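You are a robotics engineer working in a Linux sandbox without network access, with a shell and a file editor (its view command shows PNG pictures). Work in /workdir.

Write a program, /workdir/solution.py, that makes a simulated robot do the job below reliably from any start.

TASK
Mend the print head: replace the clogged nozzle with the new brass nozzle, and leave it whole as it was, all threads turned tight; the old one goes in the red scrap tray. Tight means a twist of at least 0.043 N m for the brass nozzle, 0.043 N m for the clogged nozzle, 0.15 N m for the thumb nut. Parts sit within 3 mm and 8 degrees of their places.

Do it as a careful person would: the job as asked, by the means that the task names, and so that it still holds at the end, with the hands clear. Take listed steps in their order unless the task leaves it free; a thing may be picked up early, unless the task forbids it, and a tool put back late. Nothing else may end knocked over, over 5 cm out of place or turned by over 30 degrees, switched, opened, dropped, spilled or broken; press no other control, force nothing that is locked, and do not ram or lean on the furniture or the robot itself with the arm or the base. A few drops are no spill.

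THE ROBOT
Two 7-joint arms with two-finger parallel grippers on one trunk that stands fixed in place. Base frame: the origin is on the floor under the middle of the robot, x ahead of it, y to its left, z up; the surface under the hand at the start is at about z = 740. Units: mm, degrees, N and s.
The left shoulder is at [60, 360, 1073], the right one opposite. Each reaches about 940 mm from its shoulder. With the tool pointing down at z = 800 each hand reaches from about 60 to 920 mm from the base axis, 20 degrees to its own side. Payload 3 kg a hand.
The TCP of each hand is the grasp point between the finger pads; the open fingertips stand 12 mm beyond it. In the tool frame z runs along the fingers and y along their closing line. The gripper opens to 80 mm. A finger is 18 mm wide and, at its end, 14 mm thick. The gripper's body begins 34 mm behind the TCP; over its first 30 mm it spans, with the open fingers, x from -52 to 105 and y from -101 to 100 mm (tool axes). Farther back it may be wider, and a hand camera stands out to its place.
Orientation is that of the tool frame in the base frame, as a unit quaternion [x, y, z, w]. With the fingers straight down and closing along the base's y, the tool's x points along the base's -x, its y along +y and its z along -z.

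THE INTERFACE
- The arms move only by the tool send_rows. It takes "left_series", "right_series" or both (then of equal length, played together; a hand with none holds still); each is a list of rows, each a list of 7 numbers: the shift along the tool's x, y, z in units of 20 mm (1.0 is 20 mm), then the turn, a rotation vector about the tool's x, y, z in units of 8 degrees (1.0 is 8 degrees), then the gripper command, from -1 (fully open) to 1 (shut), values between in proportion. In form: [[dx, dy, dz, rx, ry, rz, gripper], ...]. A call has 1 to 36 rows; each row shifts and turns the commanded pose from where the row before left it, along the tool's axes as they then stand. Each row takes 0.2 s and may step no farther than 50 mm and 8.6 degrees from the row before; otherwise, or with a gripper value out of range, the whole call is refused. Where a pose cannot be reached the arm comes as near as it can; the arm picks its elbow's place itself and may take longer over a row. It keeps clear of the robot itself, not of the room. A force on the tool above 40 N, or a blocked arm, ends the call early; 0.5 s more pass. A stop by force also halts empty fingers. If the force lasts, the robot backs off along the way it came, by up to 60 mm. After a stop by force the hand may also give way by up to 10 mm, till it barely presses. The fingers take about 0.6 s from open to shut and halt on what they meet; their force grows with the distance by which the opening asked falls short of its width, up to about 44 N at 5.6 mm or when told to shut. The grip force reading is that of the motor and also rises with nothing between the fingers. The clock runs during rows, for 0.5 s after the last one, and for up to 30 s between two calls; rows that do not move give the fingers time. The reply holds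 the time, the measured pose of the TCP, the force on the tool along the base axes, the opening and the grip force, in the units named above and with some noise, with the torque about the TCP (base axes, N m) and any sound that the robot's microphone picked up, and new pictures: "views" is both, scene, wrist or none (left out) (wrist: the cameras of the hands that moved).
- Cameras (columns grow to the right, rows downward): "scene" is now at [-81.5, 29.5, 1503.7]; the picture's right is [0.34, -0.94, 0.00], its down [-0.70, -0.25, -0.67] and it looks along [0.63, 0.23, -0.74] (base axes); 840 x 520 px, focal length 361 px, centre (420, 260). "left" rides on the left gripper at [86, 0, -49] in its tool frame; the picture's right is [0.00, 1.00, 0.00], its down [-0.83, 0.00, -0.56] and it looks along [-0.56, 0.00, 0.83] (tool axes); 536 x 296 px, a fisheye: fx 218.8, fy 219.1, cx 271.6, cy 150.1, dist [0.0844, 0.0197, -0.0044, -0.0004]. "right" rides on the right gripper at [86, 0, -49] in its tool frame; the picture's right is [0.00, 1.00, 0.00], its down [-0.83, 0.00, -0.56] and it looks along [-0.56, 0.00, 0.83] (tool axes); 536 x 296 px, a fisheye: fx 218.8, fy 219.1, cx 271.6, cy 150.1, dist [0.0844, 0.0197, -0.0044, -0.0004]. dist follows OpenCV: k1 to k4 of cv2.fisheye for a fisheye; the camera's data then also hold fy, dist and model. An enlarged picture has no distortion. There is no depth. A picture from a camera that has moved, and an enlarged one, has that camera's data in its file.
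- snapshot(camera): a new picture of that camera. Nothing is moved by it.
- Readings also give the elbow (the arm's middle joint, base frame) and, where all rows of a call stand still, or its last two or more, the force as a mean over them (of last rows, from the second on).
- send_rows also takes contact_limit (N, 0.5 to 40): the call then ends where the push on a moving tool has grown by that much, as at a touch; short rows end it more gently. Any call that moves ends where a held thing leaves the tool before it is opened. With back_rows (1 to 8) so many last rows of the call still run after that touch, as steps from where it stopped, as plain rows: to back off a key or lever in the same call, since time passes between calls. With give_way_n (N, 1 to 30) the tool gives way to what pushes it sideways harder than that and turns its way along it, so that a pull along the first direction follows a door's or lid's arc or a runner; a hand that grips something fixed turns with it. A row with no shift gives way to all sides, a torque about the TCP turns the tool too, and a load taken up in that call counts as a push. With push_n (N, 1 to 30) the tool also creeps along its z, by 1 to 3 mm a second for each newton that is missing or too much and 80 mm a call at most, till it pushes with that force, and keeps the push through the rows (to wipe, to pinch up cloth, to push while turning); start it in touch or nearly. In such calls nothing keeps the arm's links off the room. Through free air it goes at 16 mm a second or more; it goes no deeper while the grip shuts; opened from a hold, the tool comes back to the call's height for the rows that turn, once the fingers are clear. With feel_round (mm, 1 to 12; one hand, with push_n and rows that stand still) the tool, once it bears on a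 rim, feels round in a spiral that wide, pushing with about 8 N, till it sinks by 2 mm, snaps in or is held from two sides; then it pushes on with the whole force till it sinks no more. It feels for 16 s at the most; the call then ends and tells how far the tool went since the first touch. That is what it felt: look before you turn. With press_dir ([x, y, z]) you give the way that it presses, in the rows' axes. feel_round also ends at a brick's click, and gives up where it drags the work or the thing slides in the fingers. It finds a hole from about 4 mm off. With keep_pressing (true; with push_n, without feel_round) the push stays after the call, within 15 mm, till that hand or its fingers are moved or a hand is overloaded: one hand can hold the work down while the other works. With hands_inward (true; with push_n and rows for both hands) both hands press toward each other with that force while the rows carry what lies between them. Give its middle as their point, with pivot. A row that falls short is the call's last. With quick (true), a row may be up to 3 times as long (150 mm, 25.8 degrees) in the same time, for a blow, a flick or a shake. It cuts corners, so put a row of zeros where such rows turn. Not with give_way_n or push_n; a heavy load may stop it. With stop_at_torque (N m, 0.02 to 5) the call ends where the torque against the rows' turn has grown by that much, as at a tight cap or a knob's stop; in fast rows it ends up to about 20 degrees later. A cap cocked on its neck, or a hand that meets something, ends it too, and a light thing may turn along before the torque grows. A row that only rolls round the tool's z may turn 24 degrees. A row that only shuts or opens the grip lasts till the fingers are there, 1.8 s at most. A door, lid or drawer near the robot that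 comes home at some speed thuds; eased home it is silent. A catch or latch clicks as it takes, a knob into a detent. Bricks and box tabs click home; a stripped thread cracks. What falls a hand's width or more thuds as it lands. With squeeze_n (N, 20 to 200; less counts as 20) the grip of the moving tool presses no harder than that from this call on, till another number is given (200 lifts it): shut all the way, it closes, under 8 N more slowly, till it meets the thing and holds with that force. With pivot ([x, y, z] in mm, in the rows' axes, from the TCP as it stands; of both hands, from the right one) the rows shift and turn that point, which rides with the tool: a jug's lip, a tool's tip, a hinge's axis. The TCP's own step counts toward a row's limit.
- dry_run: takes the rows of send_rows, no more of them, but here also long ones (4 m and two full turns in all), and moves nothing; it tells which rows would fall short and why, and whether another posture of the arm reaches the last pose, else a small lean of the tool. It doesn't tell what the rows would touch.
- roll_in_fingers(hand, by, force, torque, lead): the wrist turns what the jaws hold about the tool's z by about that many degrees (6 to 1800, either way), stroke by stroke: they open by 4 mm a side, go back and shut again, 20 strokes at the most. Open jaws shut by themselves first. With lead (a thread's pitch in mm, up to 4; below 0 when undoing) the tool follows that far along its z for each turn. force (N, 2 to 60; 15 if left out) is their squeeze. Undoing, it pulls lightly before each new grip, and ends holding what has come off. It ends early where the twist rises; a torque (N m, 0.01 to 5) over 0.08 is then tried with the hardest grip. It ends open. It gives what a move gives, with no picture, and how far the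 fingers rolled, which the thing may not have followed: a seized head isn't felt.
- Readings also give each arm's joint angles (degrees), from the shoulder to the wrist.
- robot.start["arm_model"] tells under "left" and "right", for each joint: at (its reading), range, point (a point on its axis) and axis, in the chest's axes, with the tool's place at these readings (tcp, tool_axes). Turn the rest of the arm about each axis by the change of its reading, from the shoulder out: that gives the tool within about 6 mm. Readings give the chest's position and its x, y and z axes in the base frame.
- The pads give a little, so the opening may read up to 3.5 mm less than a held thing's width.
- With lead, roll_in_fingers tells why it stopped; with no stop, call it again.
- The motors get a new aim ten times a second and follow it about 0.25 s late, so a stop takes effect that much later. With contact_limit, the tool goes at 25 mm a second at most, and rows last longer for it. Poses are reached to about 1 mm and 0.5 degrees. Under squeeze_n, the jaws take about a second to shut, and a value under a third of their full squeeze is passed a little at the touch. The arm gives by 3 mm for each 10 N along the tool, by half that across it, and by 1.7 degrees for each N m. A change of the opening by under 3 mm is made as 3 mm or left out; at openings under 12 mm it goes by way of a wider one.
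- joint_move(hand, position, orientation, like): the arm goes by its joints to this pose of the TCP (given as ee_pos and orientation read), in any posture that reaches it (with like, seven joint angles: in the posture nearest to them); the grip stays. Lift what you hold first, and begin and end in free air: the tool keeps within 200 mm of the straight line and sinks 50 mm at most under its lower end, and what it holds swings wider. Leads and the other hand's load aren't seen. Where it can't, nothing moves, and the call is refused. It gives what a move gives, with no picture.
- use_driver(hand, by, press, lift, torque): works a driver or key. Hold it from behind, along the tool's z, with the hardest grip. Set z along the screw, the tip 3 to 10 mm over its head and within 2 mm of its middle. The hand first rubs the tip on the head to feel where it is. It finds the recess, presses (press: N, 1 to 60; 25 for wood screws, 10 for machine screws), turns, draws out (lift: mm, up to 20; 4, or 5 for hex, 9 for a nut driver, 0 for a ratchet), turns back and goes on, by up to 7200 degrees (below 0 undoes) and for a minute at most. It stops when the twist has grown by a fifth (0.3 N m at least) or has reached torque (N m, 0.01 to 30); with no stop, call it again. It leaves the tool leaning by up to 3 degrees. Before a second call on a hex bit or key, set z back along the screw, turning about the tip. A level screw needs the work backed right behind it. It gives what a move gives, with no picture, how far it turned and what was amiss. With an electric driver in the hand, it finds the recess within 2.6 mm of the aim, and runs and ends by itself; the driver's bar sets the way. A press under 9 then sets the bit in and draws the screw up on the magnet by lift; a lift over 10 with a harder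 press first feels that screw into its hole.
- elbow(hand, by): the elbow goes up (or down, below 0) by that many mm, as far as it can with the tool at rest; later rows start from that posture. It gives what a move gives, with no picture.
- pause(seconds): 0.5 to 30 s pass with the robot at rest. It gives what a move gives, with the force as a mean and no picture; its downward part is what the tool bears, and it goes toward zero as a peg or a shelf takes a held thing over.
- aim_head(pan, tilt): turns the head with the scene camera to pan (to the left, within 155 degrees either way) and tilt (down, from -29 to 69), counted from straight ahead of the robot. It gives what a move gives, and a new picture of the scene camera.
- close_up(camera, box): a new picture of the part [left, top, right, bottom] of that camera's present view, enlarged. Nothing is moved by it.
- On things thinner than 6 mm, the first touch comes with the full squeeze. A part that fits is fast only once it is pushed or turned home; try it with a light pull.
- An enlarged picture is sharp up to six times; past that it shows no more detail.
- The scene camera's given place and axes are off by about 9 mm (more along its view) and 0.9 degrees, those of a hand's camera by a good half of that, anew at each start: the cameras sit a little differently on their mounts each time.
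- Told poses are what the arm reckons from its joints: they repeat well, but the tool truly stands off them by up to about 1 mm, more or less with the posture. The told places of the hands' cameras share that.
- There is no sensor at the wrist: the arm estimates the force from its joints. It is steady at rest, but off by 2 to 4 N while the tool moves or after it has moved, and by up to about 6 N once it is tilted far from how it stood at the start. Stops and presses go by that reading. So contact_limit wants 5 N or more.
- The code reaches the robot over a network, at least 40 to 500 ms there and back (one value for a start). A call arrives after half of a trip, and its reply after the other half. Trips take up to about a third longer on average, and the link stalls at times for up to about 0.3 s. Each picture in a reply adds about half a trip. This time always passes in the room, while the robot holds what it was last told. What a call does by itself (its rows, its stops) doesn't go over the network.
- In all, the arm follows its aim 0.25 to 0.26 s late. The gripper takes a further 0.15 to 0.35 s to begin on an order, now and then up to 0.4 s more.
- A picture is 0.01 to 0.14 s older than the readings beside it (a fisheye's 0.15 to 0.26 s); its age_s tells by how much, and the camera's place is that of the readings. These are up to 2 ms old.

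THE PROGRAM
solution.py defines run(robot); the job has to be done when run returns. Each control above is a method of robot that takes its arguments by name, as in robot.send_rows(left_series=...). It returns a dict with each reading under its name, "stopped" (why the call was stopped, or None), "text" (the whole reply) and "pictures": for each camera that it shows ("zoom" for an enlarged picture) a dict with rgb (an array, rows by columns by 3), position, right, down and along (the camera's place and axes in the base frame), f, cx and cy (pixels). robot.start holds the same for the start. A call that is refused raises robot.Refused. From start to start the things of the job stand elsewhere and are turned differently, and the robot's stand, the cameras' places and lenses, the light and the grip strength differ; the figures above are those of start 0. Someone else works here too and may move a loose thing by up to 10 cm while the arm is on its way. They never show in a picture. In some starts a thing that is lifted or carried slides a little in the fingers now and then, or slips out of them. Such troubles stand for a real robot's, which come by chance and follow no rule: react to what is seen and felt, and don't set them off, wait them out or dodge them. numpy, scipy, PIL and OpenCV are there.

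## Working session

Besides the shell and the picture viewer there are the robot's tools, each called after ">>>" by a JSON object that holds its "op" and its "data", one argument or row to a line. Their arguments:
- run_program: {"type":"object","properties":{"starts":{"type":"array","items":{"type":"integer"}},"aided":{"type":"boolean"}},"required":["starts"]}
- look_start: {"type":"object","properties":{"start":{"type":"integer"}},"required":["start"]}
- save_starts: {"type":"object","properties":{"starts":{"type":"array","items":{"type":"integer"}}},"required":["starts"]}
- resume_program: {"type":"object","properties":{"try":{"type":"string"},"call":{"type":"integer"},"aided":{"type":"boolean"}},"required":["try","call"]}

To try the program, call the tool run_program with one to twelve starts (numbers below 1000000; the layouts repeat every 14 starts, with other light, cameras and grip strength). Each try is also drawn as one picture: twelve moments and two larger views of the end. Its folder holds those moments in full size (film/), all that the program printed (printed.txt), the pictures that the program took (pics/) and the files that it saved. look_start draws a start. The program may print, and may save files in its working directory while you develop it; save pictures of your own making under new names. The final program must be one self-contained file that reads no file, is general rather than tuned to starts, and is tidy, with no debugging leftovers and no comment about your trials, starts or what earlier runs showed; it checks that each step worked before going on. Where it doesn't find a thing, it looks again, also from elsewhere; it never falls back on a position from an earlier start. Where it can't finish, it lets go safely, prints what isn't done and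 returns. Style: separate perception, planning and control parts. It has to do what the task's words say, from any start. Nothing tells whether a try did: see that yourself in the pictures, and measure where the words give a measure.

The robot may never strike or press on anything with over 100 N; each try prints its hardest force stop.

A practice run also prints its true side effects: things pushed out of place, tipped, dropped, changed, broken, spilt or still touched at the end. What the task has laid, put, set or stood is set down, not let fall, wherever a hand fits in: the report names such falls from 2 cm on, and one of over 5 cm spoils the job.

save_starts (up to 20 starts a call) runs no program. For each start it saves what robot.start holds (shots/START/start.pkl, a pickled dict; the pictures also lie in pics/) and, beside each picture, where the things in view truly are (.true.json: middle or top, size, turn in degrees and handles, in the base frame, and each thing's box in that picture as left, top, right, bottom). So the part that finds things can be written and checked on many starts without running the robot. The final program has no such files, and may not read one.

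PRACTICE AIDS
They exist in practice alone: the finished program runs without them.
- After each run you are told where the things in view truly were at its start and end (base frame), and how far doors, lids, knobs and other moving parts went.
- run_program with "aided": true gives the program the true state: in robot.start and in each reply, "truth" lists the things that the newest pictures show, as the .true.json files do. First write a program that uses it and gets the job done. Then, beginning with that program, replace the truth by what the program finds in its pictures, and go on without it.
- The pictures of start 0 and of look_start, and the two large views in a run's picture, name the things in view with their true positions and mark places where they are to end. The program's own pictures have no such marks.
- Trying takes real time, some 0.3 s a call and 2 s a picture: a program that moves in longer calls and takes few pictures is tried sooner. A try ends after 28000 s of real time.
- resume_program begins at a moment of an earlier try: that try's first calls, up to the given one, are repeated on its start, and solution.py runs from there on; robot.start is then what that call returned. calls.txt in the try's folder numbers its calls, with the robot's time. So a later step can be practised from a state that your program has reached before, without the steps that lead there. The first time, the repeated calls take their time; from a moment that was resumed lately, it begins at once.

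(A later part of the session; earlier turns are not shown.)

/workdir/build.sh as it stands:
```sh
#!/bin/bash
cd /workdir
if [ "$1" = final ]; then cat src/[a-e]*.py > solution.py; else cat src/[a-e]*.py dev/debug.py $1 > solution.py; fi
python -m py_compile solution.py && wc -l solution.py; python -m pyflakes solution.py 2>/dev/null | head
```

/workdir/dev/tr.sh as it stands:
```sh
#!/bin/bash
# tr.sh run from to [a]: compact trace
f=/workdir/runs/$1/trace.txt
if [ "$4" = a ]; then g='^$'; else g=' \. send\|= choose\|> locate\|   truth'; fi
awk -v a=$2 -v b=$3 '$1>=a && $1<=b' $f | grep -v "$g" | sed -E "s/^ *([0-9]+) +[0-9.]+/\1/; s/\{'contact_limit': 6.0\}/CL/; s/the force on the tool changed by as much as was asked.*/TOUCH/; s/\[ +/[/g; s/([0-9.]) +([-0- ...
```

```bash
cd /workdir && cat src/c_plan.py
```

```text
# ======================================================================================================================
# PLANNING: what the arms can reach, what they must keep clear of, and which poses to choose
# ======================================================================================================================

HOVER = 32.0
WARY = 112.0    # the height from which the hand feels its way down into a tight place


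def pointing(position, camera_side, lean=0.0):
    """A tool pose: fingers down and the camera toward an azimuth, then the fingers swung that way by lean."""
    return shift(*position) @ turn(z=camera_side) @ turn(x=180) @ turn(y=lean)


def between(first, last, share):
    position = (1 - share) * at(first) + share * at(last)
    return put_at(first @ turn(*share * turn_of(inv(first) @ last)), position)


class Chain:
    """The kinematics of one arm. Joint angles come in rows of seven."""
    STRETCHED, BENT = 33.0, 42.0    # the least bend of the elbow to work with, and the least to be content with
    SEEDS = np.array([(20, 35, 0, 95, j5, 55, j7) for j5 in (0, -100, 100) for j7 in (-150, -45, 60)], float)

    def __init__(self, start, side):
        model, chest, tool = start["arm_model"][side], np.eye(4), np.eye(4)
        chest[:3] = np.c_[np.transpose(start["chest axes"]), start["chest position"]]
        tool[:3] = np.c_[Rotation.from_matrix(np.transpose(model["tool_axes"])).as_matrix(), model["tcp"]]
        self.zero, (self.low, self.high) = np.array(model["at"]), np.transpose(model["range"])
        self.points, self.axes = moved(chest, model["point"]), np.array(model["axis"]) @ chest[:3, :3].T
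        self.tool, self.shoulder = chest @ tool, self.points[0]
        self.wrist = moved(inv(self.tool), self.points[4])
        self.roll_sign = np.sign(self.axes[6] @ self.tool[:3, 2])
        self.reach = length(self.forward(np.array([(0, 0, 0, self.STRETCHED, 0, 0, 0)]))[1][0, 4] - self.shoulder)

    def may_reach(self, pose):
        """A quick test: whether the wrist, which circles the tool's axis, can be near enough to the shoulder."""
        shoulder = moved(inv(pose), self.shoulder)
        return np.hypot(length(shoulder[:2]) - length(self.wrist[:2]), shoulder[2] - self.wrist[2]) < self.reach

    def forward(self, joints):
        """The tool's poses, and a point and the direction of each joint's axis."""
        poses, points, axes = np.tile(np.eye(4), (len(joints), 1, 1)), [], []
        for point, axis, angles in zip(self.points, self.axes, (joints - self.zero).T):
            points.append(poses[:, :3] @ np.r_[point, 1])
            axes.append(poses[:, :3, :3] @ axis)
            step = np.tile(np.eye(4), (len(joints), 1, 1))
            step[:, :3, :3] = Rotation.from_rotvec(angles[:, None] * axis, degrees=True).as_matrix()
            step[:, :3, 3] = point - step[:, :3, :3] @ point
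            poses = poses @ step
        return poses @ self.tool, np.stack(points, axis=1), np.stack(axes, axis=1)

    def solve(self, goals, joints, steps=36, margin=8):
        """Joint angles for each goal from the given ones, with the elbow up; and which goals they reach."""
        goals, joints = np.array(goals), np.array(joints, float)
        for step in range(steps):
            poses, points, axes = self.forward(joints)
            twist = Rotation.from_matrix(goals[:, :3, :3] @ poses[:, :3, :3].transpose(0, 2, 1)).as_rotvec()
            errors = np.c_[goals[:, :3, 3] - poses[:, :3, 3], 200 * twist]
            slopes = np.concatenate([np.cross(axes, poses[:, None, :3, 3] - points), 200 * axes], axis=2)
            back = slopes @ inv(slopes.transpose(0, 2, 1) @ slopes + 100 * np.eye(6))
            pull = -joints * (0.05, 0, 0.3, 0, 0.03, 0, 0) * (step < steps - 8)
            pull -= np.einsum("nij,nkj,nk->ni", back, slopes, pull)
            change = np.degrees(np.einsum("nij,nj->ni", back, errors)) + pull
            change *= np.minimum(1, 20 / np.abs(change).max(axis=1, keepdims=True).clip(1e-9))
            joints = np.clip(joints + change, self.low + margin, self.high - margin)
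        return joints, (np.linalg.norm(errors, axis=1) < 1) & (joints[:, 3] > self.STRETCHED)

    def strain(self, joints):
        """How near to its limits, to full stretch and to a straight wrist each posture is."""
        limits = ((2 * joints - self.low - self.high) / (self.high - self.low)) ** 8
        stretch, straight = np.maximum(65 - joints[:, 3], 0) / 15, np.maximum(30 - joints[:, 5], 0) / 12
        return limits.sum(axis=1) + (joints[:, 2] / 40) ** 2 + stretch ** 2 + straight ** 2 + (joints[:, 4] / 160) ** 2

    def postures(self, goals, present):
        """The best joint angles for each goal, and their cost, which is infinite where none reach it."""
        seeds = np.vstack([present, self.SEEDS])
        joints, reached = self.solve(np.repeat(goals, len(seeds), axis=0), np.tile(seeds, (len(goals), 1)))
        costs = np.where(reached, self.strain(joints) + np.abs(joints - present).max(axis=1) / 200, np.inf)
        best = np.arange(len(goals)) * len(seeds) + costs.reshape(len(goals), -1).argmin(axis=1)
        return joints[best], costs[best]

    def roll_to_start(self, joints, way):
        """The roll about the tool's z that leaves the last joint room for a half turn that way."""
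        return self.roll_sign * ((self.low[6] + self.high[6]) / 2 - joints[6]) - 90 * way

    def links(self, joints):
        """Balls (x, y, z, radius) round the wrist and the forearm in each posture."""
        points = self.forward(joints)[1]
        forearm = [points[:, 4] + share * (points[:, 3] - points[:, 4]) for share in (0, 0.25, 0.5, 0.75, 1)]
        return np.pad(np.stack(forearm, axis=1), ((0, 0), (0, 0), (0, 1)), constant_values=80)


def balls_on(xs, ys, zs, spacing, radius):
    """Balls (x, y, z, radius) on the faces of a box."""
    spans = [np.linspace(*span, 2 + int(abs(span[1] - span[0]) / spacing)) for span in (xs, ys, zs)]
    points = box(*spans)
    points = points[np.any((points == points.min(axis=0)) | (points == points.max(axis=0)), axis=1)]
    return np.c_[points, np.full(len(points), radius)]


@lru_cache(maxsize=2)
def body_balls(tight=False):
    """Balls on the hand's body, camera and wrist, in the tool's frame; their radii are the margins to keep."""
    boxes = (((-22, 22), (-101, 101), (-34, -50)), ((-32, 32), (-101, 101), (-50, -105)),
             ((-53, -28), (-18, 18), (-50, -88)), ((28, 108), (-15, 15), (-46, -80)))
    wrist = [(x, y, z, 58) for z in (-130, -170, -210, -250) for x, y in ((0, 0), (25, 25), (25, -25))]
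    return np.vstack([wrist, *(balls_on(*spans, *((4, 2) if tight else (10, 6))) for spans in boxes)])


@lru_cache(maxsize=128)
def tool_balls(opening, tight=False):
    """Balls on the whole hand. The tight ones are many, and keep no more margin than the hand's errors need."""
    levels = (((0, FINGER_THICKNESS), (-6, FINGERTIP)), ((7, 20), (-18, -6)), ((12, 28), (-34, -18)))
    fingers = [balls_on((-9, 9), side * (opening / 2 + np.array(ys)), zs, 3 if tight else 7, 2)
               for side in (-1, 1) for ys, zs in levels]
    return np.vstack([body_balls(tight), *fingers])


def jaw_balls(opening):
    """Balls on the space between the fingertips."""
    return balls_on((-9, 9), (-opening / 2, opening / 2), (FINGERTIP - 1, FINGERTIP), 7, 2)


def travel_balls(opening, load, held):
    """The hand as it sweeps through the room: nothing may pass between its fingers, and it has its load."""
    corners = moved(held, load.corners[::3]) if load else np.zeros((0, 3))
    return np.vstack([tool_balls(round(opening)), jaw_balls(opening), np.c_[corners, np.full(len(corners), 4)]])


def carried(pose, balls):
    return np.c_[moved(pose, balls[:, :3]), balls[:, 3]]


class Room:
    """What is known of the table and the things on it."""
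    SPAN = 570.0    # how far to each side of the print head the arms work; walls and furniture may stand beyond

    def __init__(self, table):
        self.table = table
        self.places = {}            # the pose of each thing that is not in a hand and not lost
        self.map = None

    def seat(self, kind):
        return self.places[HEAD] @ kind.seat

    def is_on_head(self, kind):
        if kind.seat is None or kind not in self.places:
            return False
        aside = moved(inv(self.seat(kind)) @ self.places[kind], kind.middle)[:2]
        return length(aside) < 10 and self.places[kind][2, 3] > self.table + 60

    def loose(self):
        """The things on the table that can be moved, the tray first."""
        return [kind for kind in (TRAY, *PARTS) if kind in self.places and not self.is_on_head(kind)]

    def neighbours(self, kind):
        """The loose parts that lie close enough to a thing to be in the fingers' way."""
        ball = np.r_[moved(self.places[kind], kind.middle), kind.radius][None]
        return [other for other in self.loose()
                if other not in (kind, TRAY) and self.gaps(ball, set(self.places) - {other})[0] < 30]

    def is_about(self, point):
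        """Whether a point is on the part of the table where the job's things may be."""
        x, y, _ = moved(inv(self.places[HEAD]), point)
        return abs(x) < 480 and -430 < y < 230 and self.map.read(self.map.top, point)

    def floor_at(self, point):
        """The height of what a thing rests on at a point: the table, or the tray's floor."""
        return self.table + TRAY_FLOOR * self.is_in_tray(point)

    def is_in_tray(self, point):
        return TRAY in self.places and bool(np.all(np.abs(moved(inv(self.places[TRAY]), point)[:2]) < (56, 41)))

    def solids(self, without=()):
        return [(pose @ frame, np.array(spans, float)) for kind, pose in self.places.items() if kind not in without
                for frame, *spans in kind.solids]

    def screens(self, kind):
        """Convex pieces to leave out of pictures in looking for a thing on the table: the others, and its seat."""
        solids = self.solids([kind] if kind is NUT else [kind, TRAY])
        if kind.seat is not None:
            solids += [(self.seat(kind) @ shift(z=kind.thread) @ frame, spans) for frame, *spans in kind.solids]
        return [moved(pose, box(*spans)) for pose, spans in solids]

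    def gaps(self, balls, without=()):
        """The gap between each ball and the nearest thing."""
        gaps = np.full(len(balls), np.inf)
        for pose, spans in self.solids(without):
            outside = np.abs(moved(inv(pose), balls[:, :3]) - spans.mean(axis=1)) - np.ptp(spans, axis=1) / 2
            gaps = np.minimum(gaps, np.linalg.norm(np.maximum(outside, 0), axis=1) - balls[:, 3])
        return gaps

    def clearance(self, balls, without=()):
        """The least gap between balls and things; below zero where they overlap, or where one sinks into the table."""
        return min(self.gaps(balls, without).min(), -1 if self.is_sunk(balls) else np.inf)

    def is_clear(self, pose, balls, without=(), margin=0):
        """Whether balls carried to a pose keep clear of things. A few of them are tried first, which mostly tells."""
        few = balls[::1 + len(balls) // 300]
        return all(self.clearance(carried(pose, some), without) > margin for some in (few, balls))

    def has_room_for(self, kind, pose):
        """Whether a thing can be at a pose: on the table, and not inside what is fixed there."""
        middle, loose = moved(pose, kind.middle), set(self.places) - {HEAD, HOLDER}
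        return self.is_about(middle) and self.gaps(np.r_[middle, 0.6 * kind.radius][None], loose | {kind})[0] > 0

    def is_sunk(self, balls):
        return np.min(balls[:, 2] - balls[:, 3]) < self.table - 3

    def is_within_span(self, balls):
        return np.max(np.abs(moved(inv(self.places[HEAD]), balls[:, :3])[:, 0]) + balls[:, 3]) < self.SPAN

    def space(self, points):
        """How far the bare table reaches round the spot under each point."""
        balls = np.c_[points[:, :2], np.tile((self.table + 3, 0), (len(points), 1))]
        return np.minimum(self.gaps(balls), self.map.read(self.map.bare, points))


@dataclass
class Option:
    """A tool pose to go down to from straight above."""
    cost: float
    pose: np.ndarray
    opening: float
    rise: float = HOVER
    joints: np.ndarray = None
    target: np.ndarray = None       # where the held thing is to be
    margin: float = 0.0             # the clearance wanted beyond the usual one
    tight: bool = False             # whether less than the usual one has to do

    @property
    def hover(self):
        return shift(z=self.rise) @ self.pose


def choose(room, chain, present, options, without=(), suits=lambda option: True):
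    """The cheapest option that suits and that the arm reaches, clear of things all the way down. Or None."""
    def clear_ones():
        near = (option for option in sorted(options, key=lambda option: option.cost) if chain.may_reach(option.pose))
        for option in itertools.islice(near, 9000):
            balls = tool_balls(round(option.opening), option.tight)
            way = (shift(z=rise) @ option.pose for rise in np.linspace(0, option.rise, 1 + ceil(option.rise / 16)))
            if all(room.is_clear(pose, balls, without, option.margin) for pose in way) and suits(option):
                yield option

    candidates, found = clear_ones(), []
    for _ in range(8):
        group = list(itertools.islice(candidates, 24))
        if not group:
            break
        joints, costs = chain.postures([option.pose for option in group], present)
        upper, reached = chain.solve([option.hover for option in group], joints, steps=10)
        clear = [room.clearance(links) > 0 and room.is_within_span(links) for links in chain.links(joints)]
        costs = np.where(reached & clear, costs + [option.cost for option in group], np.inf)
        best = costs.argmin()
        if np.isfinite(costs[best]):
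            found.append(replace(group[best], cost=costs[best], joints=upper[best]))
            if joints[best, 3] > chain.BENT:
                break
    return min(found, key=lambda option: option.cost, default=None)


def route(room, chain, start, present, goal, joints, balls):
    """Tool poses that lead from start to goal clear of things: up, across by the joints, and down. Or None."""
    def gap(pose):
        return room.clearance(carried(pose, balls))

    allowed = min(0, gap(start), gap(goal)) - 0.5
    for height, back in ((-np.inf, 0), *itertools.product((170, 215, 300), (0,)), (215, 120), (320, 150)):
        ends = [put_at(pose, np.r_[at(pose)[:2] - back * heading(azimuth(at(pose) - chain.shoulder))[:2],
                                   max(pose[2, 3], room.table + height)]) for pose in (start, goal)]
        (first, last), reached = chain.solve(ends, [present, joints], steps=8, margin=0)
        if not reached.all() and height > 0:
            continue
        shares = np.linspace(0, 1, 2 + int(max(np.abs(last - first).max() / 5, length(at(ends[1]) - at(ends[0])) / 22)))
        postures = first + shares[:, None] * (last - first)
        poses = chain.forward(postures)[0]
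        errors = inv(poses[0]) @ ends[0], inv(poses[-1]) @ ends[1]
        across = [pose @ between(*errors, share) for pose, share in zip(poses, shares)]
        climbs = [shift(z=end[2, 3] - pose[2, 3]) @ pose for pose, end in zip((start, goal), ends)]
        legs = [between(a, b, share)
                for a, b in ((start, climbs[0]), (climbs[0], ends[0]), (ends[1], climbs[1]), (climbs[1], goal))
                for share in np.linspace(0, 1, 2 + int(length(at(a) - at(b)) / 15))]
        lowest = min(start[2, 3], goal[2, 3], room.table + 70) - 3
        margins = np.minimum(12, 4 * np.minimum(np.arange(len(across)), np.arange(len(across))[::-1])) - 0.5
        if (all(gap(pose) > allowed for pose in legs)
                and all(gap(pose) > margin and pose[2, 3] > lowest for margin, pose in zip(margins, across))
                and all(room.clearance(links) > -10 for links in chain.links(postures))):
            return [climbs[0], *across, climbs[1], goal]
    return None


def above_floor(room, pose):
    """The tool pose, raised if need be so that its fingertips stay clear of what is under them."""
    lowest = moved(pose, PAD_PROFILE)[:, 2].min()
    return shift(z=max(0.0, room.floor_at(at(pose)) + 2.1 - lowest)) @ pose


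def top_grips(room, kind, pose, leans=(0,)):
    """Grips on a thing that stands, across its axis; on the duct, across its length too."""
    sides = azimuth(pose[:3, 0]) + np.array((0, 180) if kind is DUCT else range(0, 360, 45 if kind is NUT else 15))
    height = kind.grip - kind.thread * (pose[2, 3] < room.table + 60)
    pad = moved(pose, (0, 0, height - 7) if stands(pose) else kind.middle)
    grips = [(lean, above_floor(room, pointing(pad, side, lean) @ shift(z=-7))) for side in sides for lean in leans]
    return [Option(abs(lean) / 10 + extra, grip, 2 * kind.radius + play)
            for lean, grip in grips for play, extra in ((12, 0), (7, 3))]


def side_grips(room, kind, pose, skews, leans):
    """Grips on a thing that lies. With no skew, the jaws close across it and the camera is on the side of its top."""
    options, size = [], np.ptp(kind.corners[:, 2])
    for skew, lean in itertools.product(skews, leans):
        slant = abs((skew + 90) % 180 - 90)
        lengthwise = slant > 60
        if lengthwise and slant < 80:       # the pads would slip off its ends
            continue
        pad = moved(pose, (0, 0, size / 2) if lengthwise else kind.middle)
        width = 2 * kind.radius + (size - 2 * kind.radius) * min(1.0, slant / 60)
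        cost = abs(lean + 10) / 15 + (2 + (90 - slant) / 10 if lengthwise else slant / 10)
        grip = above_floor(room, pointing(pad, azimuth(pose[:3, 2]) + skew, lean) @ shift(z=-4))
        options += [Option(cost + extra, grip, width + play) for play, extra in ((14, 0), (7, 1))]
    return options


def mounting_grips(chain, room, kind, pose):
    """Grips from which an arm can take the thing straight onto its seat; if it has no thread, the way round it was."""
    if kind in NOZZLES:
        return side_grips(room, kind, pose, (0,), (-10, -5, 0, -17, -24)) if lies(pose) else []
    grips = top_grips(room, kind, pose) if stands(pose) else []
    if kind.thread or not grips:
        return grips
    tools = [room.seat(kind) @ inv(pose) @ grip.pose for grip in grips]
    costs = chain.postures([shift(z=kind.entry + 12) @ tool for tool in tools], chain.zero)[1]
    return [replace(grip, cost=grip.cost + cost) for grip, tool, cost in zip(grips, tools, costs)
            if np.isfinite(cost) and room.is_clear(tool, tool_balls(round(grip.opening)), PARTS)]


def any_grips(room, kind, pose):
    """All plain grips on a thing; on one that has fallen over, best those from which it can be set upright."""
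    leans = (0, 10, -10, 20, -20, 30, 40, 45, 50)
    grips = side_grips(room, kind, pose, range(0, 360, 5), leans) if lies(pose) else top_grips(room, kind, pose, leans)
    if kind in (NUT, SOCK, DUCT) and not stands(pose):
        for grip in grips:
            grip.cost += min(cost for cost, _ in attitudes(kind, inv(grip.pose) @ pose, (-20, 45)))
    return grips


def tight_grips(room, kind, pose):
    """Grips with little room round the hand; also those in which a finger of the wide open hand draws the thing in.

    A thing that lies rolls across its axis as it is drawn in, and so may stray from between the pads."""
    middle, options = moved(pose, kind.middle), []
    corners = moved(pose, kind.corners) - middle
    for side, offset in itertools.product(range(0, 360, 5), (0, -5, 5)):
        closing = heading(side - 90)
        straying = lies(pose) * abs(np.sin(np.radians(2 * (side - azimuth(pose[:3, 2])))))
        extent = corners[np.abs(corners @ heading(side) - offset) < 12] @ closing
        low, high = extent.min() - 3, extent.max() + 3
        for opening, aside in ((high - low, (high + low) / 2), (80, high - 40), (80, low + 40)):
            if high - low > 80 or not room.has_room_for(kind, shift(*aside * closing) @ pose):
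                continue
            pad = middle + offset * heading(side) + aside * closing
            for lean, margin in itertools.product((0, 2, 4, 6, 10, 20, 30, 40, 50, 55), (0, 2)):
                grip = above_floor(room, pointing(pad, side, lean) @ shift(z=-4))
                cost = (high - low) / 10 + abs(offset) / 3 + straying * abs(aside) / 4 + lean / 30 - 2 * margin
                options.append(Option(cost, grip, opening, WARY, margin=margin, tight=True))
    return options


def sweeps(room, chain, kind, pose):
    """Strokes of the wide open hand in which the back of one finger pushes a thing away from the print head."""
    def tool_at(point, side):
        tools = (above_floor(room, pointing(point * (1, 1, 0), side, lean) @ shift(z=-FINGERTIP))
                 for lean in (*range(12), 15, 20, 30))
        tool = next(filter(chain.may_reach, tools), None)
        return tool if tool is not None and room.is_clear(tool, tool_balls(80, True), [kind]) else None

    middle, options = moved(pose, kind.middle), []
    corners = moved(pose, kind.corners) - middle
    for side, finger, offset, veer in itertools.product(range(0, 360, 3), (-1, 1), range(-6, 7, 2), range(-20, 21, 10)):
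        facing, across = finger * heading(side - 90), heading(side)
        course = heading(azimuth(facing) + veer)
        if angle_between(course, (middle - at(room.places[HEAD])) * (1, 1, 0)) > 85:
            continue
        back = 3 - np.min(corners[np.abs(corners @ across - offset) < 12] @ facing)
        start = middle + offset * across - back * course - (40 + FINGER_THICKNESS) * facing
        stations = (tool_at(start + way * course, side) for way in range(0, 46, 3))
        path = list(itertools.takewhile(lambda tool: tool is not None, stations))
        if len(path) > 6:
            freedom = room.gaps(np.r_[middle + at(path[-1]) - at(path[0]) + 45 * UP, 0][None], [kind])[0]
            cost = abs(offset) / 8 - len(path) / 2 - freedom / 4
            options.append(Option(cost, path[0], 80, WARY, target=path[-1], tight=True))
    return options


def attitudes(kind, held, leans=range(-25, 81, 5)):
    """(cost, attitude) for the ways to set a held thing down: a nozzle as flat as can be, the rest as upright."""
    poses = [pointing((0, 0, 0), 0, lean) @ held for lean in leans]
    tilts = [angle_between(pose[:3, 2], UP) for pose in poses]
    if kind in NOZZLES:
        return [(abs(tilt - 90) / 30 + abs(lean) / 60, pose) for tilt, lean, pose in zip(tilts, leans, poses)]
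    upright = [(0.0, np.eye(4))] if tilts[np.argmin(np.abs(leans))] < 15 else []
    return upright or [(tilt / 4, pose) for tilt, pose in zip(tilts, poses)]


def seatings(room, kind, held):
    """Tool poses that bring a held thing to its seat, or to the start of its thread."""
    options = []
    for spin in (0,) if kind is DUCT else range(-180, 180, 10):
        target = room.seat(kind) @ shift(z=kind.thread) @ turn(z=spin)
        options.append(Option(0 if kind.thread else abs(spin) / 2, target @ inv(held), 2 * kind.radius + 8,
                              kind.entry - kind.thread + 12, target=target))
    return options


def resting(room, kind, pose, spot):
    """The pose moved so that the thing's middle is over the spot and its lowest point on what is under it."""
    pose = shift(*spot - moved(pose, kind.middle)) @ pose
    return shift(z=room.floor_at(spot) - moved(pose, kind.corners)[:, 2].min()) @ pose


def settled(room, kind, pose):
    """The pose that a thing tips into when it is let go on the table."""
    tilt, middle = angle_between(pose[:3, 2], UP), moved(pose, kind.middle)
    tip = min((angle_between(rest[:3, 2], UP) - tilt for rest, _ in kind.rests), key=abs)
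    return resting(room, kind, turn(*tip * heading(azimuth(pose[:3, 2]) + 90)) @ pose, middle)


def placings(room, kind, held, spots):
    """Tool poses that set a held thing down at one of the (cost, spot)s; a nozzle best pointing at the robot."""
    options, head = [], room.places[HEAD]
    for (extra, attitude), yaw in itertools.product(attitudes(kind, held), range(0, 360, 30)):
        target = resting(room, kind, turn(z=yaw) @ attitude, at(head))
        tool = target @ inv(held)
        if room.is_sunk(carried(tool, body_balls())):
            continue
        extra += angle_between((target[:3, 2] if kind is NEW_NOZZLE else tool[:3, 0]), head[:3, 1]) / 150
        for cost, spot in spots:
            step = shift(*np.r_[spot[:2], room.floor_at(spot)] - at(head))
            pose = above_floor(room, step @ tool)
            options.append(Option(cost + extra, pose, 2 * kind.radius + 12, target=step @ target))
    return options


def tray_placings(room, kind, held):
    spots = [(np.hypot(x, y) / 25, moved(room.places[TRAY], (x, y, 0))) for x in (-24, 0, 24) for y in (-12, 0, 12)]
    return placings(room, kind, held, spots)


def table_placings(room, kind, held, shoulder):
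    """Placings on bare table, best in front of the print head and within easy reach of the given shoulder."""
    grid = box(range(-340, 341, 20), range(-160, 221, 20), (0,))
    points = moved(room.places[HEAD], grid)
    space = room.space(points)
    costs = (np.hypot(grid[:, 0], grid[:, 1] - 60) / 100 + np.maximum(0, 70 - space) / 20 + (grid[:, 1] < 0)
             + np.maximum(0, np.linalg.norm((points - shoulder)[:, :2], axis=1) - 620) / 40)
    spots = [(costs[k], points[k]) for k in np.argsort(costs) if space[k] > 40 and not room.is_in_tray(points[k])][:50]
    options = [replace(option, margin=5) for option in placings(room, kind, held, spots)]
    if kind is DUCT and options:
        space = room.space(np.vstack([moved(option.target, kind.corners[::9]) for option in options]))
        options = list(itertools.compress(options, space.reshape(len(options), -1).min(axis=1) > 14))
    return options


CLOSE_OVER = (0, 0, 170)
LOOKOUTS = (((0, 60, 285), 90), ((40, -10, 215), 0), ((-40, -10, 215), 180),
            ((200, 50, 230), 90), ((-200, 50, 230), 90))


def lookouts(room, chain, position, camera_side):
    """Tool poses near one of LOOKOUTS, which are places and camera sides in the print head's frame."""
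    head = room.places[HEAD]
    point = moved(head, position)
    homeward, side = heading(azimuth(chain.shoulder - point)), azimuth(head[:3, 0]) + camera_side
    return [Option(abs(swing) / 10 + back / 20, pointing(point + back * homeward, side + swing), 80, 0)
            for swing in (0, 20, -20) for back in (0, 40, 90, 150, 220)]


def drawn_back(chain, bearing, distance):
    """A tool pose high above the things, at a bearing and a distance from the arm's shoulder."""
    return pointing(chain.shoulder + distance * heading(bearing) + 27 * UP, bearing + 180)


def effort(room, chain, present):
    """How hard it is for an arm to reach the nut and the nozzle from above, and the bore from the side."""
    sideways = inv(pointing((0, 0, 10.5), 0, -10)) @ NEW_NOZZLE.rests[0][0]
    tasks = [top_grips(room, kind, room.seat(kind)) for kind in (NUT, OLD_NOZZLE)]
    tasks.append(seatings(room, NEW_NOZZLE, sideways))
    options = [choose(room, chain, present, task, PARTS) for task in tasks]
    return sum(option.cost if option else 100 for option in options)
```

```bash
cd /workdir && ./build.sh
```

```text
1967 solution.py
```

>>> {"op": "run_program", "data": {
  "starts": [219],
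  "aided": true
}}

```text
start 219: the program ran to its end; ended at 923 s after 645 calls; force stops 1, the hardest at 40 N; side effects: ph nozzle on the floor; picture: runs/056_start219/film.png
truly, at the start (base frame, mm): fan duct middle [730.0, 53.0, 846.0], turned -90.0 degrees; brass nozzle middle [780.0, 12.0, 746.0], turned -47.0 degrees; thumb nut middle [730.0, 98.0, 852.0], turned -90.0 degrees; red scrap tray top [695.0, 276.0, 744.0], turned -83.0 degrees; red scrap tray middle [695.0, 276.0, 751.0], turned -83.0 degrees
truly, at the end (base frame, mm): fan duct middle [643.0, 168.0, 748.0], turned -60.0 degrees; silicone sock middle [630.0, 29.0, 752.0], turned -61.0 degrees; thumb nut middle [628.0, 109.0, 748.0], turned 75.0 degrees; clogged nozzle middle [693.0, 277.0, 751.0], turned 119.0 degrees; red scrap tray top [694.0, 276.0, 744.0], turned -83.0 degrees
[239] Setback: the brass nozzle has slipped out of the fingers
[321] Setback: the brass nozzle is not to be seen
[386] Setback: no hand can get at the brass nozzle
[468] Setback: the brass nozzle is not to be seen
[553] Setback: the brass nozzle is not to be seen
[640] Setback: the brass nozzle is not to be seen
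[645] Not done: fit the brass nozzle; fit the silicone sock; fit the fan duct; fit the thumb nut; check the clogged 
calls 645 time 922.7 cpu 120
```

```bash
cd /workdir && W=230 dev/tr.sh 056_start219 200 246 a | cut -c1-230; ls runs/056_start219/*.pkl
```

```text
200    . send l 1  [698.2 279.4 772.3] s-150 l35 w 24.9 F [-1.5 0. 2.7]
201    . send l 6  [698.1 279.2 804.1] s-150 l35 w 24.9 F [-0.1 -0.8 1.3]
201   = set_down  -> True
201   > locate left clogged
202    = search pic203 clogged 745.02  -> ((0.60 [677. 268.1 751.5]z[87 49 0]y-70) (0.20 [719.8 292.1 751.6]z[-88 -48 0]y-146) (0.02 [709.1 306.1 751.5]z[-34 -94 0]y-108))
202       truth [693.0, 277.0, 751.0] yaw 119.0 tilt 90 mine [693.1 277.3 751.5] tilt 90.0
202      located [677. 268.1 751.5]z[87 49 0]y-70 truth [693.0, 277.0, 751.0] 119.0 90
202 > put_on brass
202  > pick left brass .
202   > descend left brass .
202    = choose left (brass) -> None
202  = pick  -> False
202  > fetch brass (left right)
202   > pick_anyhow brass (left right)
202    > pick left brass any_grips
202     > descend left brass .
202      = choose left (brass) -> None
202    = pick  -> False
202    > pick right brass any_grips
202     > descend right brass .
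202      = choose right (brass) -> None
202    = pick  -> False
202    > pick left brass tight_grips
202     > descend left brass .
202      = choose left (brass) -> None 4.1s
202    = pick  -> False
202    > pick right brass tight_grips
202     > descend right brass .
202      = choose right (brass) -> None 3.0s
202    = pick  -> False
202   > sweep left brass
202    > descend left brass <lambda>
202     = choose left (brass) -> <c-16.4 [797.4 81.8 754.6] s-9 l0 w80 q[20,61,2,53,-2,66,-168]> 2.1s
202     = choose left (brass) -> <c-16.4 [797.4 81.8 754.6] s-9 l0 w80 q[20,61,2,53,-2,66,-168]> 2.1s
203     . send l 36  [792.4 100. 859.3] s8 l-3 w 24.9 F [-1.1 1.1 1.3] [6 64 26 54 -23 70 -145]
204     . send l 3  [797. 81.1 866.] s-10 l-0 w 24.9 F [-1.8 -0.7 1.4]
205     . send l 1  [797. 82. 867.] s-9 l0 w 24.9 F [-1.5 -0.7 0.7]
206     . send l 2  [797. 82. 867.2] s-9 l0 w 80.0 F [-1.6 -0.5 0.9]
206     > locate left brass
207        located [766.7 -1. 747.5]z[72 70 0]y-137 truth [780.0, 12.0, 746.0] -47.0 90
207     = choose left (brass) -> <c-17.2 [797.4 81.8 754.6] s-9 l0 w80 q[19,61,3,53,-2,66,-167]> 2.1s
208     . send l 1  [797. 82. 867.2] s-9 l0 w 80.0 F [-1.8 -0.5 0.9]
209     . send l 1  [798.1 81.1 866.3] s-9 l-0 w 80.0 F [-1.3 -0.8 0.1]
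210     . send l 1  [797.4 82.2 867.5] s-9 l-0 w 80.0 F [-1.1 -1.1 0.1]
211     . send l 1  [798. 82.5 866.2] s-9 l0 w 80.0 F [0. -0.3 0.3]
212      . send l 27 CL [797. 81.6 760.2] s-9 l-0 w 80.0 F [0. -1.2 1.5] [9 76 25 46 -27 63 -160]
213      . send l 5 CL [798.3 81.8 755.4] s-9 l0 w 80.0 F [-1.6 -1.1 2.1]
213     = lower left [797.4 81.8 754.6]z[0 0 -100]y-9 2 -> 0.78
213    = descend  -> <c-17.2 [797.4 81.8 754.6] s-9 l0 w80 q[19,61,3,53,-2,66,-167]>
214    . send l 23 {'contact_limit': 12.0} [805.5 38.8 755.1] s-9 l5 w 80.0 F [-1.4 -0.7 1.2] [15 83 24 34 -28 62 -158]
215    . send l 19  [805.8 39.2 867.6] s-9 l5 w 80.0 F [-1.4 -0.5 2.2] [12 67 26 48 -27 65 -157]
215    > locate left brass
216     = search pic217 brass 741.02  -> ((0.76 [760.2 -21.9 747.5]z[99 12 0]y12) (0.29 [808.9 -16.2 747.5]z[-99 -11 0]y48) (0.24 [760.1 -17.4 747.5]z[100 -2 0]y-155) (0.00 [834.7 31.4 747.5]z[-84 -54 0]y-164))
216        truth [779.0, -20.0, 746.0] yaw -83.0 tilt 90 mine [778.6 -19.7 747.5] tilt 90.0
216       located [760.2 -21.9 747.5]z[99 12 0]y12 truth [779.0, -20.0, 746.0] -83.0 90
216   = sweep  -> True
216   > pick_anyhow brass (left right)
216    > pick left brass any_grips
216     > descend left brass .
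216      = choose left (brass) -> None
216    = pick  -> False
216    > pick right brass any_grips
216     > descend right brass .
216      = choose right (brass) -> <c7.3 [779. -21. 755.8] s-73 l-20 w44 q[19,71,5,49,17,61,-95]>
217      . send l 32  [500.5 169.9 1100.4] s157 l0 w 80.0 F [-0.7 -0.1 1.2] [10 -13 13 128 3  64 -2]
218      . send l 2  [500.6 169.8 1100.5] s157 l0 w 80.0 F [-0.6 -0.4 1.8]
219      . join l 0 {'position': '..', 'like': '..', 'orientation': '..'} [369.5 360.6 1099.7] s-180 l-0 w 80.0 F [-0.3 -1.9 2.4] [-1 -46 1 155 0  71 0]
219      > calibrate right
219       = choose right -> <c0.4 [669.9 49.6 1026.] s-180 l-0 w80 q[32,37,3,71,-2,72,34]>
220       . send r 25  [670.4 48.8 1025.5] s-180 l0 w 80.0 F [-1.1 -0.5 1.4] [23 38 16 71 -10 73 39]
221       . send r 1  [670.4 48.9 1025.8] s-180 l0 w 80.0 F [-1.3 -0.5 1.]
222       . send r 1  [670.2 49.8 1025.5] s-180 l-0 w 80.0 F [-0.8 -0.8 0.7]
223       . send r 1  [670.3 49.8 1025.7] s-180 l-0 w 80.0 F [-0.7 -0.7 0.8]
224       . send r 1  [668.9 50. 1025.8] s-180 l0 w 80.0 F [-0.6 -0.8 0.9]
225       . send r 2  [668.9 50. 1025.7] s-180 l0 w 80.0 F [-0.6 -0.9 0.9]
226       = calibrate_on_pads pic227 -> ([-1.2 -5. 1.2 0. -0. 0.1] 0.94)
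226      = choose right (brass) -> <c7.3 [778.9 -22.2 755.5] s97 l40 w44 q[14,67,7,59,42,54,75]>
227      . send r 28  [779.9 -22.5 788.3] s97 l40 w 44.1 F [0.2 1.4 0.1] [8 68 18 59 30 52 78]
228      . send r 1  [779.1 -21.9 787.5] s97 l40 w 44.1 F [0.6 1. -0.4]
229      . send r 2  [779.3 -22.3 787.3] s97 l40 w 44.1 F [0.4 0.9 -0.9]
229      > locate right brass
230       = search pic231 brass 741.02  -> ((0.59 [760.4 -23.2 747.5]z[99 17 0]y7) (0.31 [760.6 -16.3 747.5]z[100 -5 0]y-6) (0.23 [748.9 18.5 747.5]z[40 -92 0]y-65) (0.02 [780.7 -19.3 747.5]z[-88 48 0]y-28))
230          truth [779.0, -20.0, 746.0] yaw -83.0 tilt 90 mine [778.6 -20.1 747.5] tilt 90.0
230         located [760.4 -21.4 747.5]z[99 10 0]y9 truth [779.0, -20.0, 746.0] -83.0 90
230      = choose right (brass) -> <c7.0 [779.1 -22. 755.5] s96 l40 w44 q[14,67,7,60,42,53,75]>
231      . send r 1  [779.2 -22.2 787.5] s96 l40 w 44.1 F [0.5 0.9 -1.]
232      . send r 1  [778.6 -21.1 787.6] s96 l40 w 44.1 F [0.3 1. -0.1]
233      . send r 1  [779.3 -22.5 787.6] s96 l40 w 44.1 F [0.1 1.3 -0.3]
234      . send r 1  [779.3 -22.5 787.7] s96 l40 w 44.1 F [0.2 1.4 -0.3]
235       . send r 7 CL [778.5 -21.4 760.3] s96 l40 w 44.1 F [0.1 1.3 0.1]
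236       . send r 5 CL [779.6 -22.5 755.9] s96 l40 w 44.1 F [0.4 0.7 1.1]
236      = lower right [779.1 -22. 755.5]z[-7 64 -77]y96 2 -> 0.41
236     = descend  -> <c7.0 [779.1 -22. 755.5] s96 l40 w44 q[14,67,7,60,42,53,75]>
237     . send r 1 {'squeeze_n': 200.0} [779.2 -23.2 755.7] s96 l40 w 35.7 F [0.9 0.4 -0.9]   the force on the tool passed its limit at 40 N (the reading {}
238     . send r 6  [778.8 -23. 787.8] s96 l40 w 35.7 F [0.6 -0.1 -2.3]
238    = pick  -> True
238   = pick_anyhow  -> right
238  = fetch  -> right
238  > put_aside right left
238   > set_down right plan
238     = choose left -> <c0.5 [629.8 -50.6 755.4] s-180 l-10 w27 q[35,46,2,96,-14,31,47]>
238     = choose left -> <c0.5 [629.8 -50.6 755.4] s-180 l-10 w27 q[35,46,2,96,-14,31,47]>
238     = choose left -> <c0.7 [629.9 -50.3 755.4] s150 l-10 w27 q[30,46,7,97,-12,27,14]>
238     = choose left -> <c0.5 [629.8 -50.6 755.4] s-180 l-10 w27 q[35,46,2,96,-14,31,47]>
238     = choose left -> <c0.7 [629.9 -50.3 755.4] s150 l-10 w27 q[30,46,7,97,-12,27,14]>
238     = choose left -> <c0.7 [629.9 -50.3 755.4] s150 l-10 w27 q[30,46,7,97,-12,27,14]>
238     = choose left -> <c0.5 [629.8 -50.6 755.4] s-180 l-10 w27 q[35,46,2,96,-14,31,47]>
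238     = choose left -> <c0.7 [629.9 -50.3 755.4] s150 l-10 w27 q[30,46,7,97,-12,27,14]>
238     = choose left -> <c0.7 [629.9 -50.3 755.4] s150 l-10 w27 q[29,46,7,97,-12,27,14]>
238     = choose left -> <c0.8 [610. -30.6 755.1] s150 l-5 w27 q[34,43,1,101,-3,31,7]>
238     = choose left -> <c0.5 [649.9 -70.5 755.4] s-180 l-10 w27 q[37,51,0,87,-11,35,45]>
238     = choose left -> None
238     = choose left -> <c0.5 [629.8 -50.6 755.4] s-180 l-10 w27 q[35,46,2,96,-14,31,47]>
238     = choose left -> <c0.7 [609.7 -30.7 755.4] s-180 l-10 w27 q[31,43,5,103,-20,28,51]>
238     = choose left -> <c0.7 [629.9 -50.3 755.4] s150 l-10 w27 q[30,46,7,97,-12,27,14]>
238     = choose left -> <c0.7 [629.9 -50.3 755.4] s150 l-10 w27 q[29,46,7,97,-12,27,14]>
238     = choose left -> <c0.8 [610. -30.6 755.1] s150 l-5 w27 q[34,43,1,101,-3,31,7]>
238     = choose left -> <c0.8 [610. -30.6 755.1] s150 l-5 w27 q[34,43,1,101,-3,31,7]>
238     = choose left -> <c0.5 [649.9 -70.5 755.4] s-180 l-10 w27 q[37,51,0,87,-11,35,45]>
238     = choose left -> <c0.5 [649.9 -70.5 755.4] s-180 l-10 w27 q[37,51,0,87,-11,35,45]>
238     = choose left -> None
238     = choose left -> None
238     = choose left -> <c0.5 [629.9 -70.6 755.4] s-180 l-10 w27 q[38,48,0,92,-11,32,47]>
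238     = choose left -> <c0.7 [609.7 -30.7 755.4] s-180 l-10 w27 q[31,43,5,103,-20,28,51]>
238     = choose left -> <c0.7 [629.9 -50.3 755.4] s150 l-10 w27 q[30,46,7,97,-12,27,14]>
238     = choose left -> <c0.7 [629.9 -50.3 755.4] s150 l-10 w27 q[29,46,7,97,-12,27,14]>
238     = choose left -> <c3.0 [629.3 -30. 755.7] s150 l-17 w27 q[26,44,7,105,-21,15,20]>
238    = choose right -> <c4.3 [629.3 -52.7 756.1] s-120 l0 w25 q[25,41,4,104,-4,36,-29]> 3.9s
239    . send r 35  [629.4 -51.8 788.4] s-120 l-0 w 0.0 F [-1.5 0.1 0.8] [9 43 20 103 -22 38 -18]  the held thing left the tool; the commanded pose is now the {}
239   ! set_down Setback('the brass nozzle has slipped out of the fingers')
239  ! put_aside Setback('the brass nozzle has slipped out of the fingers')
239 ! put_on Setback('the brass nozzle has slipped out of the fingers')
239 PRINT Setback: the brass nozzle has slipped out of the fingers
239 > back_off
240  . send r 1  [629.3 -51.5 788.7] s-120 l0 w 26.0 F [-1.1 -0.2 0.9]   {'heard': 'thud, thud, thud'}
241  . send r 6  [629.9 -52. 823.4] s-120 l-0 w 26.0 F [-1.3 -0.3 1.3]   {'heard': 'thud, thud'}
241 > take_stock
241  = choose right -> <c0.3 [669.9 49.6 1026.] s-180 l-0 w80 q[32,37,3,71,-2,72,34]>
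242  . send r 11  [669.2 49.1 1025.9] s-179 l-0 w 26.0 F [-1.4 -0.6 0.7]
243  . send r 2  [669.5 48.8 1026.2] s-180 l-0 w 79.6 F [-1.1 -0.6 0.9]
243  > locate right tray
244   = search pic245 tray 741.02  -> ((0.46 [691.6 274.2 741.]z[0 0 100]y-84) (0.37 [675. 287.5 741.]z[0 0 100]y-174) (0.36 [678.8 254.6 741.]z[0 0 100]y-173) (0.27 [690.8 293.4 741.]z[0 0 100]y95))
244      truth [694.0, 276.0, 751.0] yaw -83.0 tilt 0 mine [691.7 274.3 752.5] tilt 0.1
244     located [691.8 274.6 740.6]z[0 0 100]y96 truth [694.0, 276.0, 751.0] -83.0 0
244  > locate right duct
245   = search pic246 duct 741.02  -> ((0.92 [642.7 165. 741.]z[0 0 100]y120) (0.91 [642.7 165. 741.]z[0 0 100]y120) (0.91 [642.7 165. 741.]z[0 0 100]y120) (0.45 [642.8 165. 741.]z[0 0 100]y-54)) 1.0s
245      truth [643.0, 168.0, 748.0] yaw -60.0 tilt 0 mine [641.1 167.7 749.3] tilt 0.0
245     located [642.7 165. 741.]z[0 0 100]y120 truth [643.0, 168.0, 748.0] -60.0 0
245  > locate right sock
246     located [628.3 28.6 741.1]z[0 0 100]y120 truth [630.0, 29.0, 752.0] -61.0 0
246  > locate right nut
runs/056_start219/dump_239_setback.pkl
runs/056_start219/dump_321_setback.pkl
runs/056_start219/dump_386_setback.pkl
runs/056_start219/dump_468_setback.pkl
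runs/056_start219/dump_553_setback.pkl
runs/056_start219/dump_640_setback.pkl
runs/056_start219/rec.pkl
runs/056_start219/start.pkl
```

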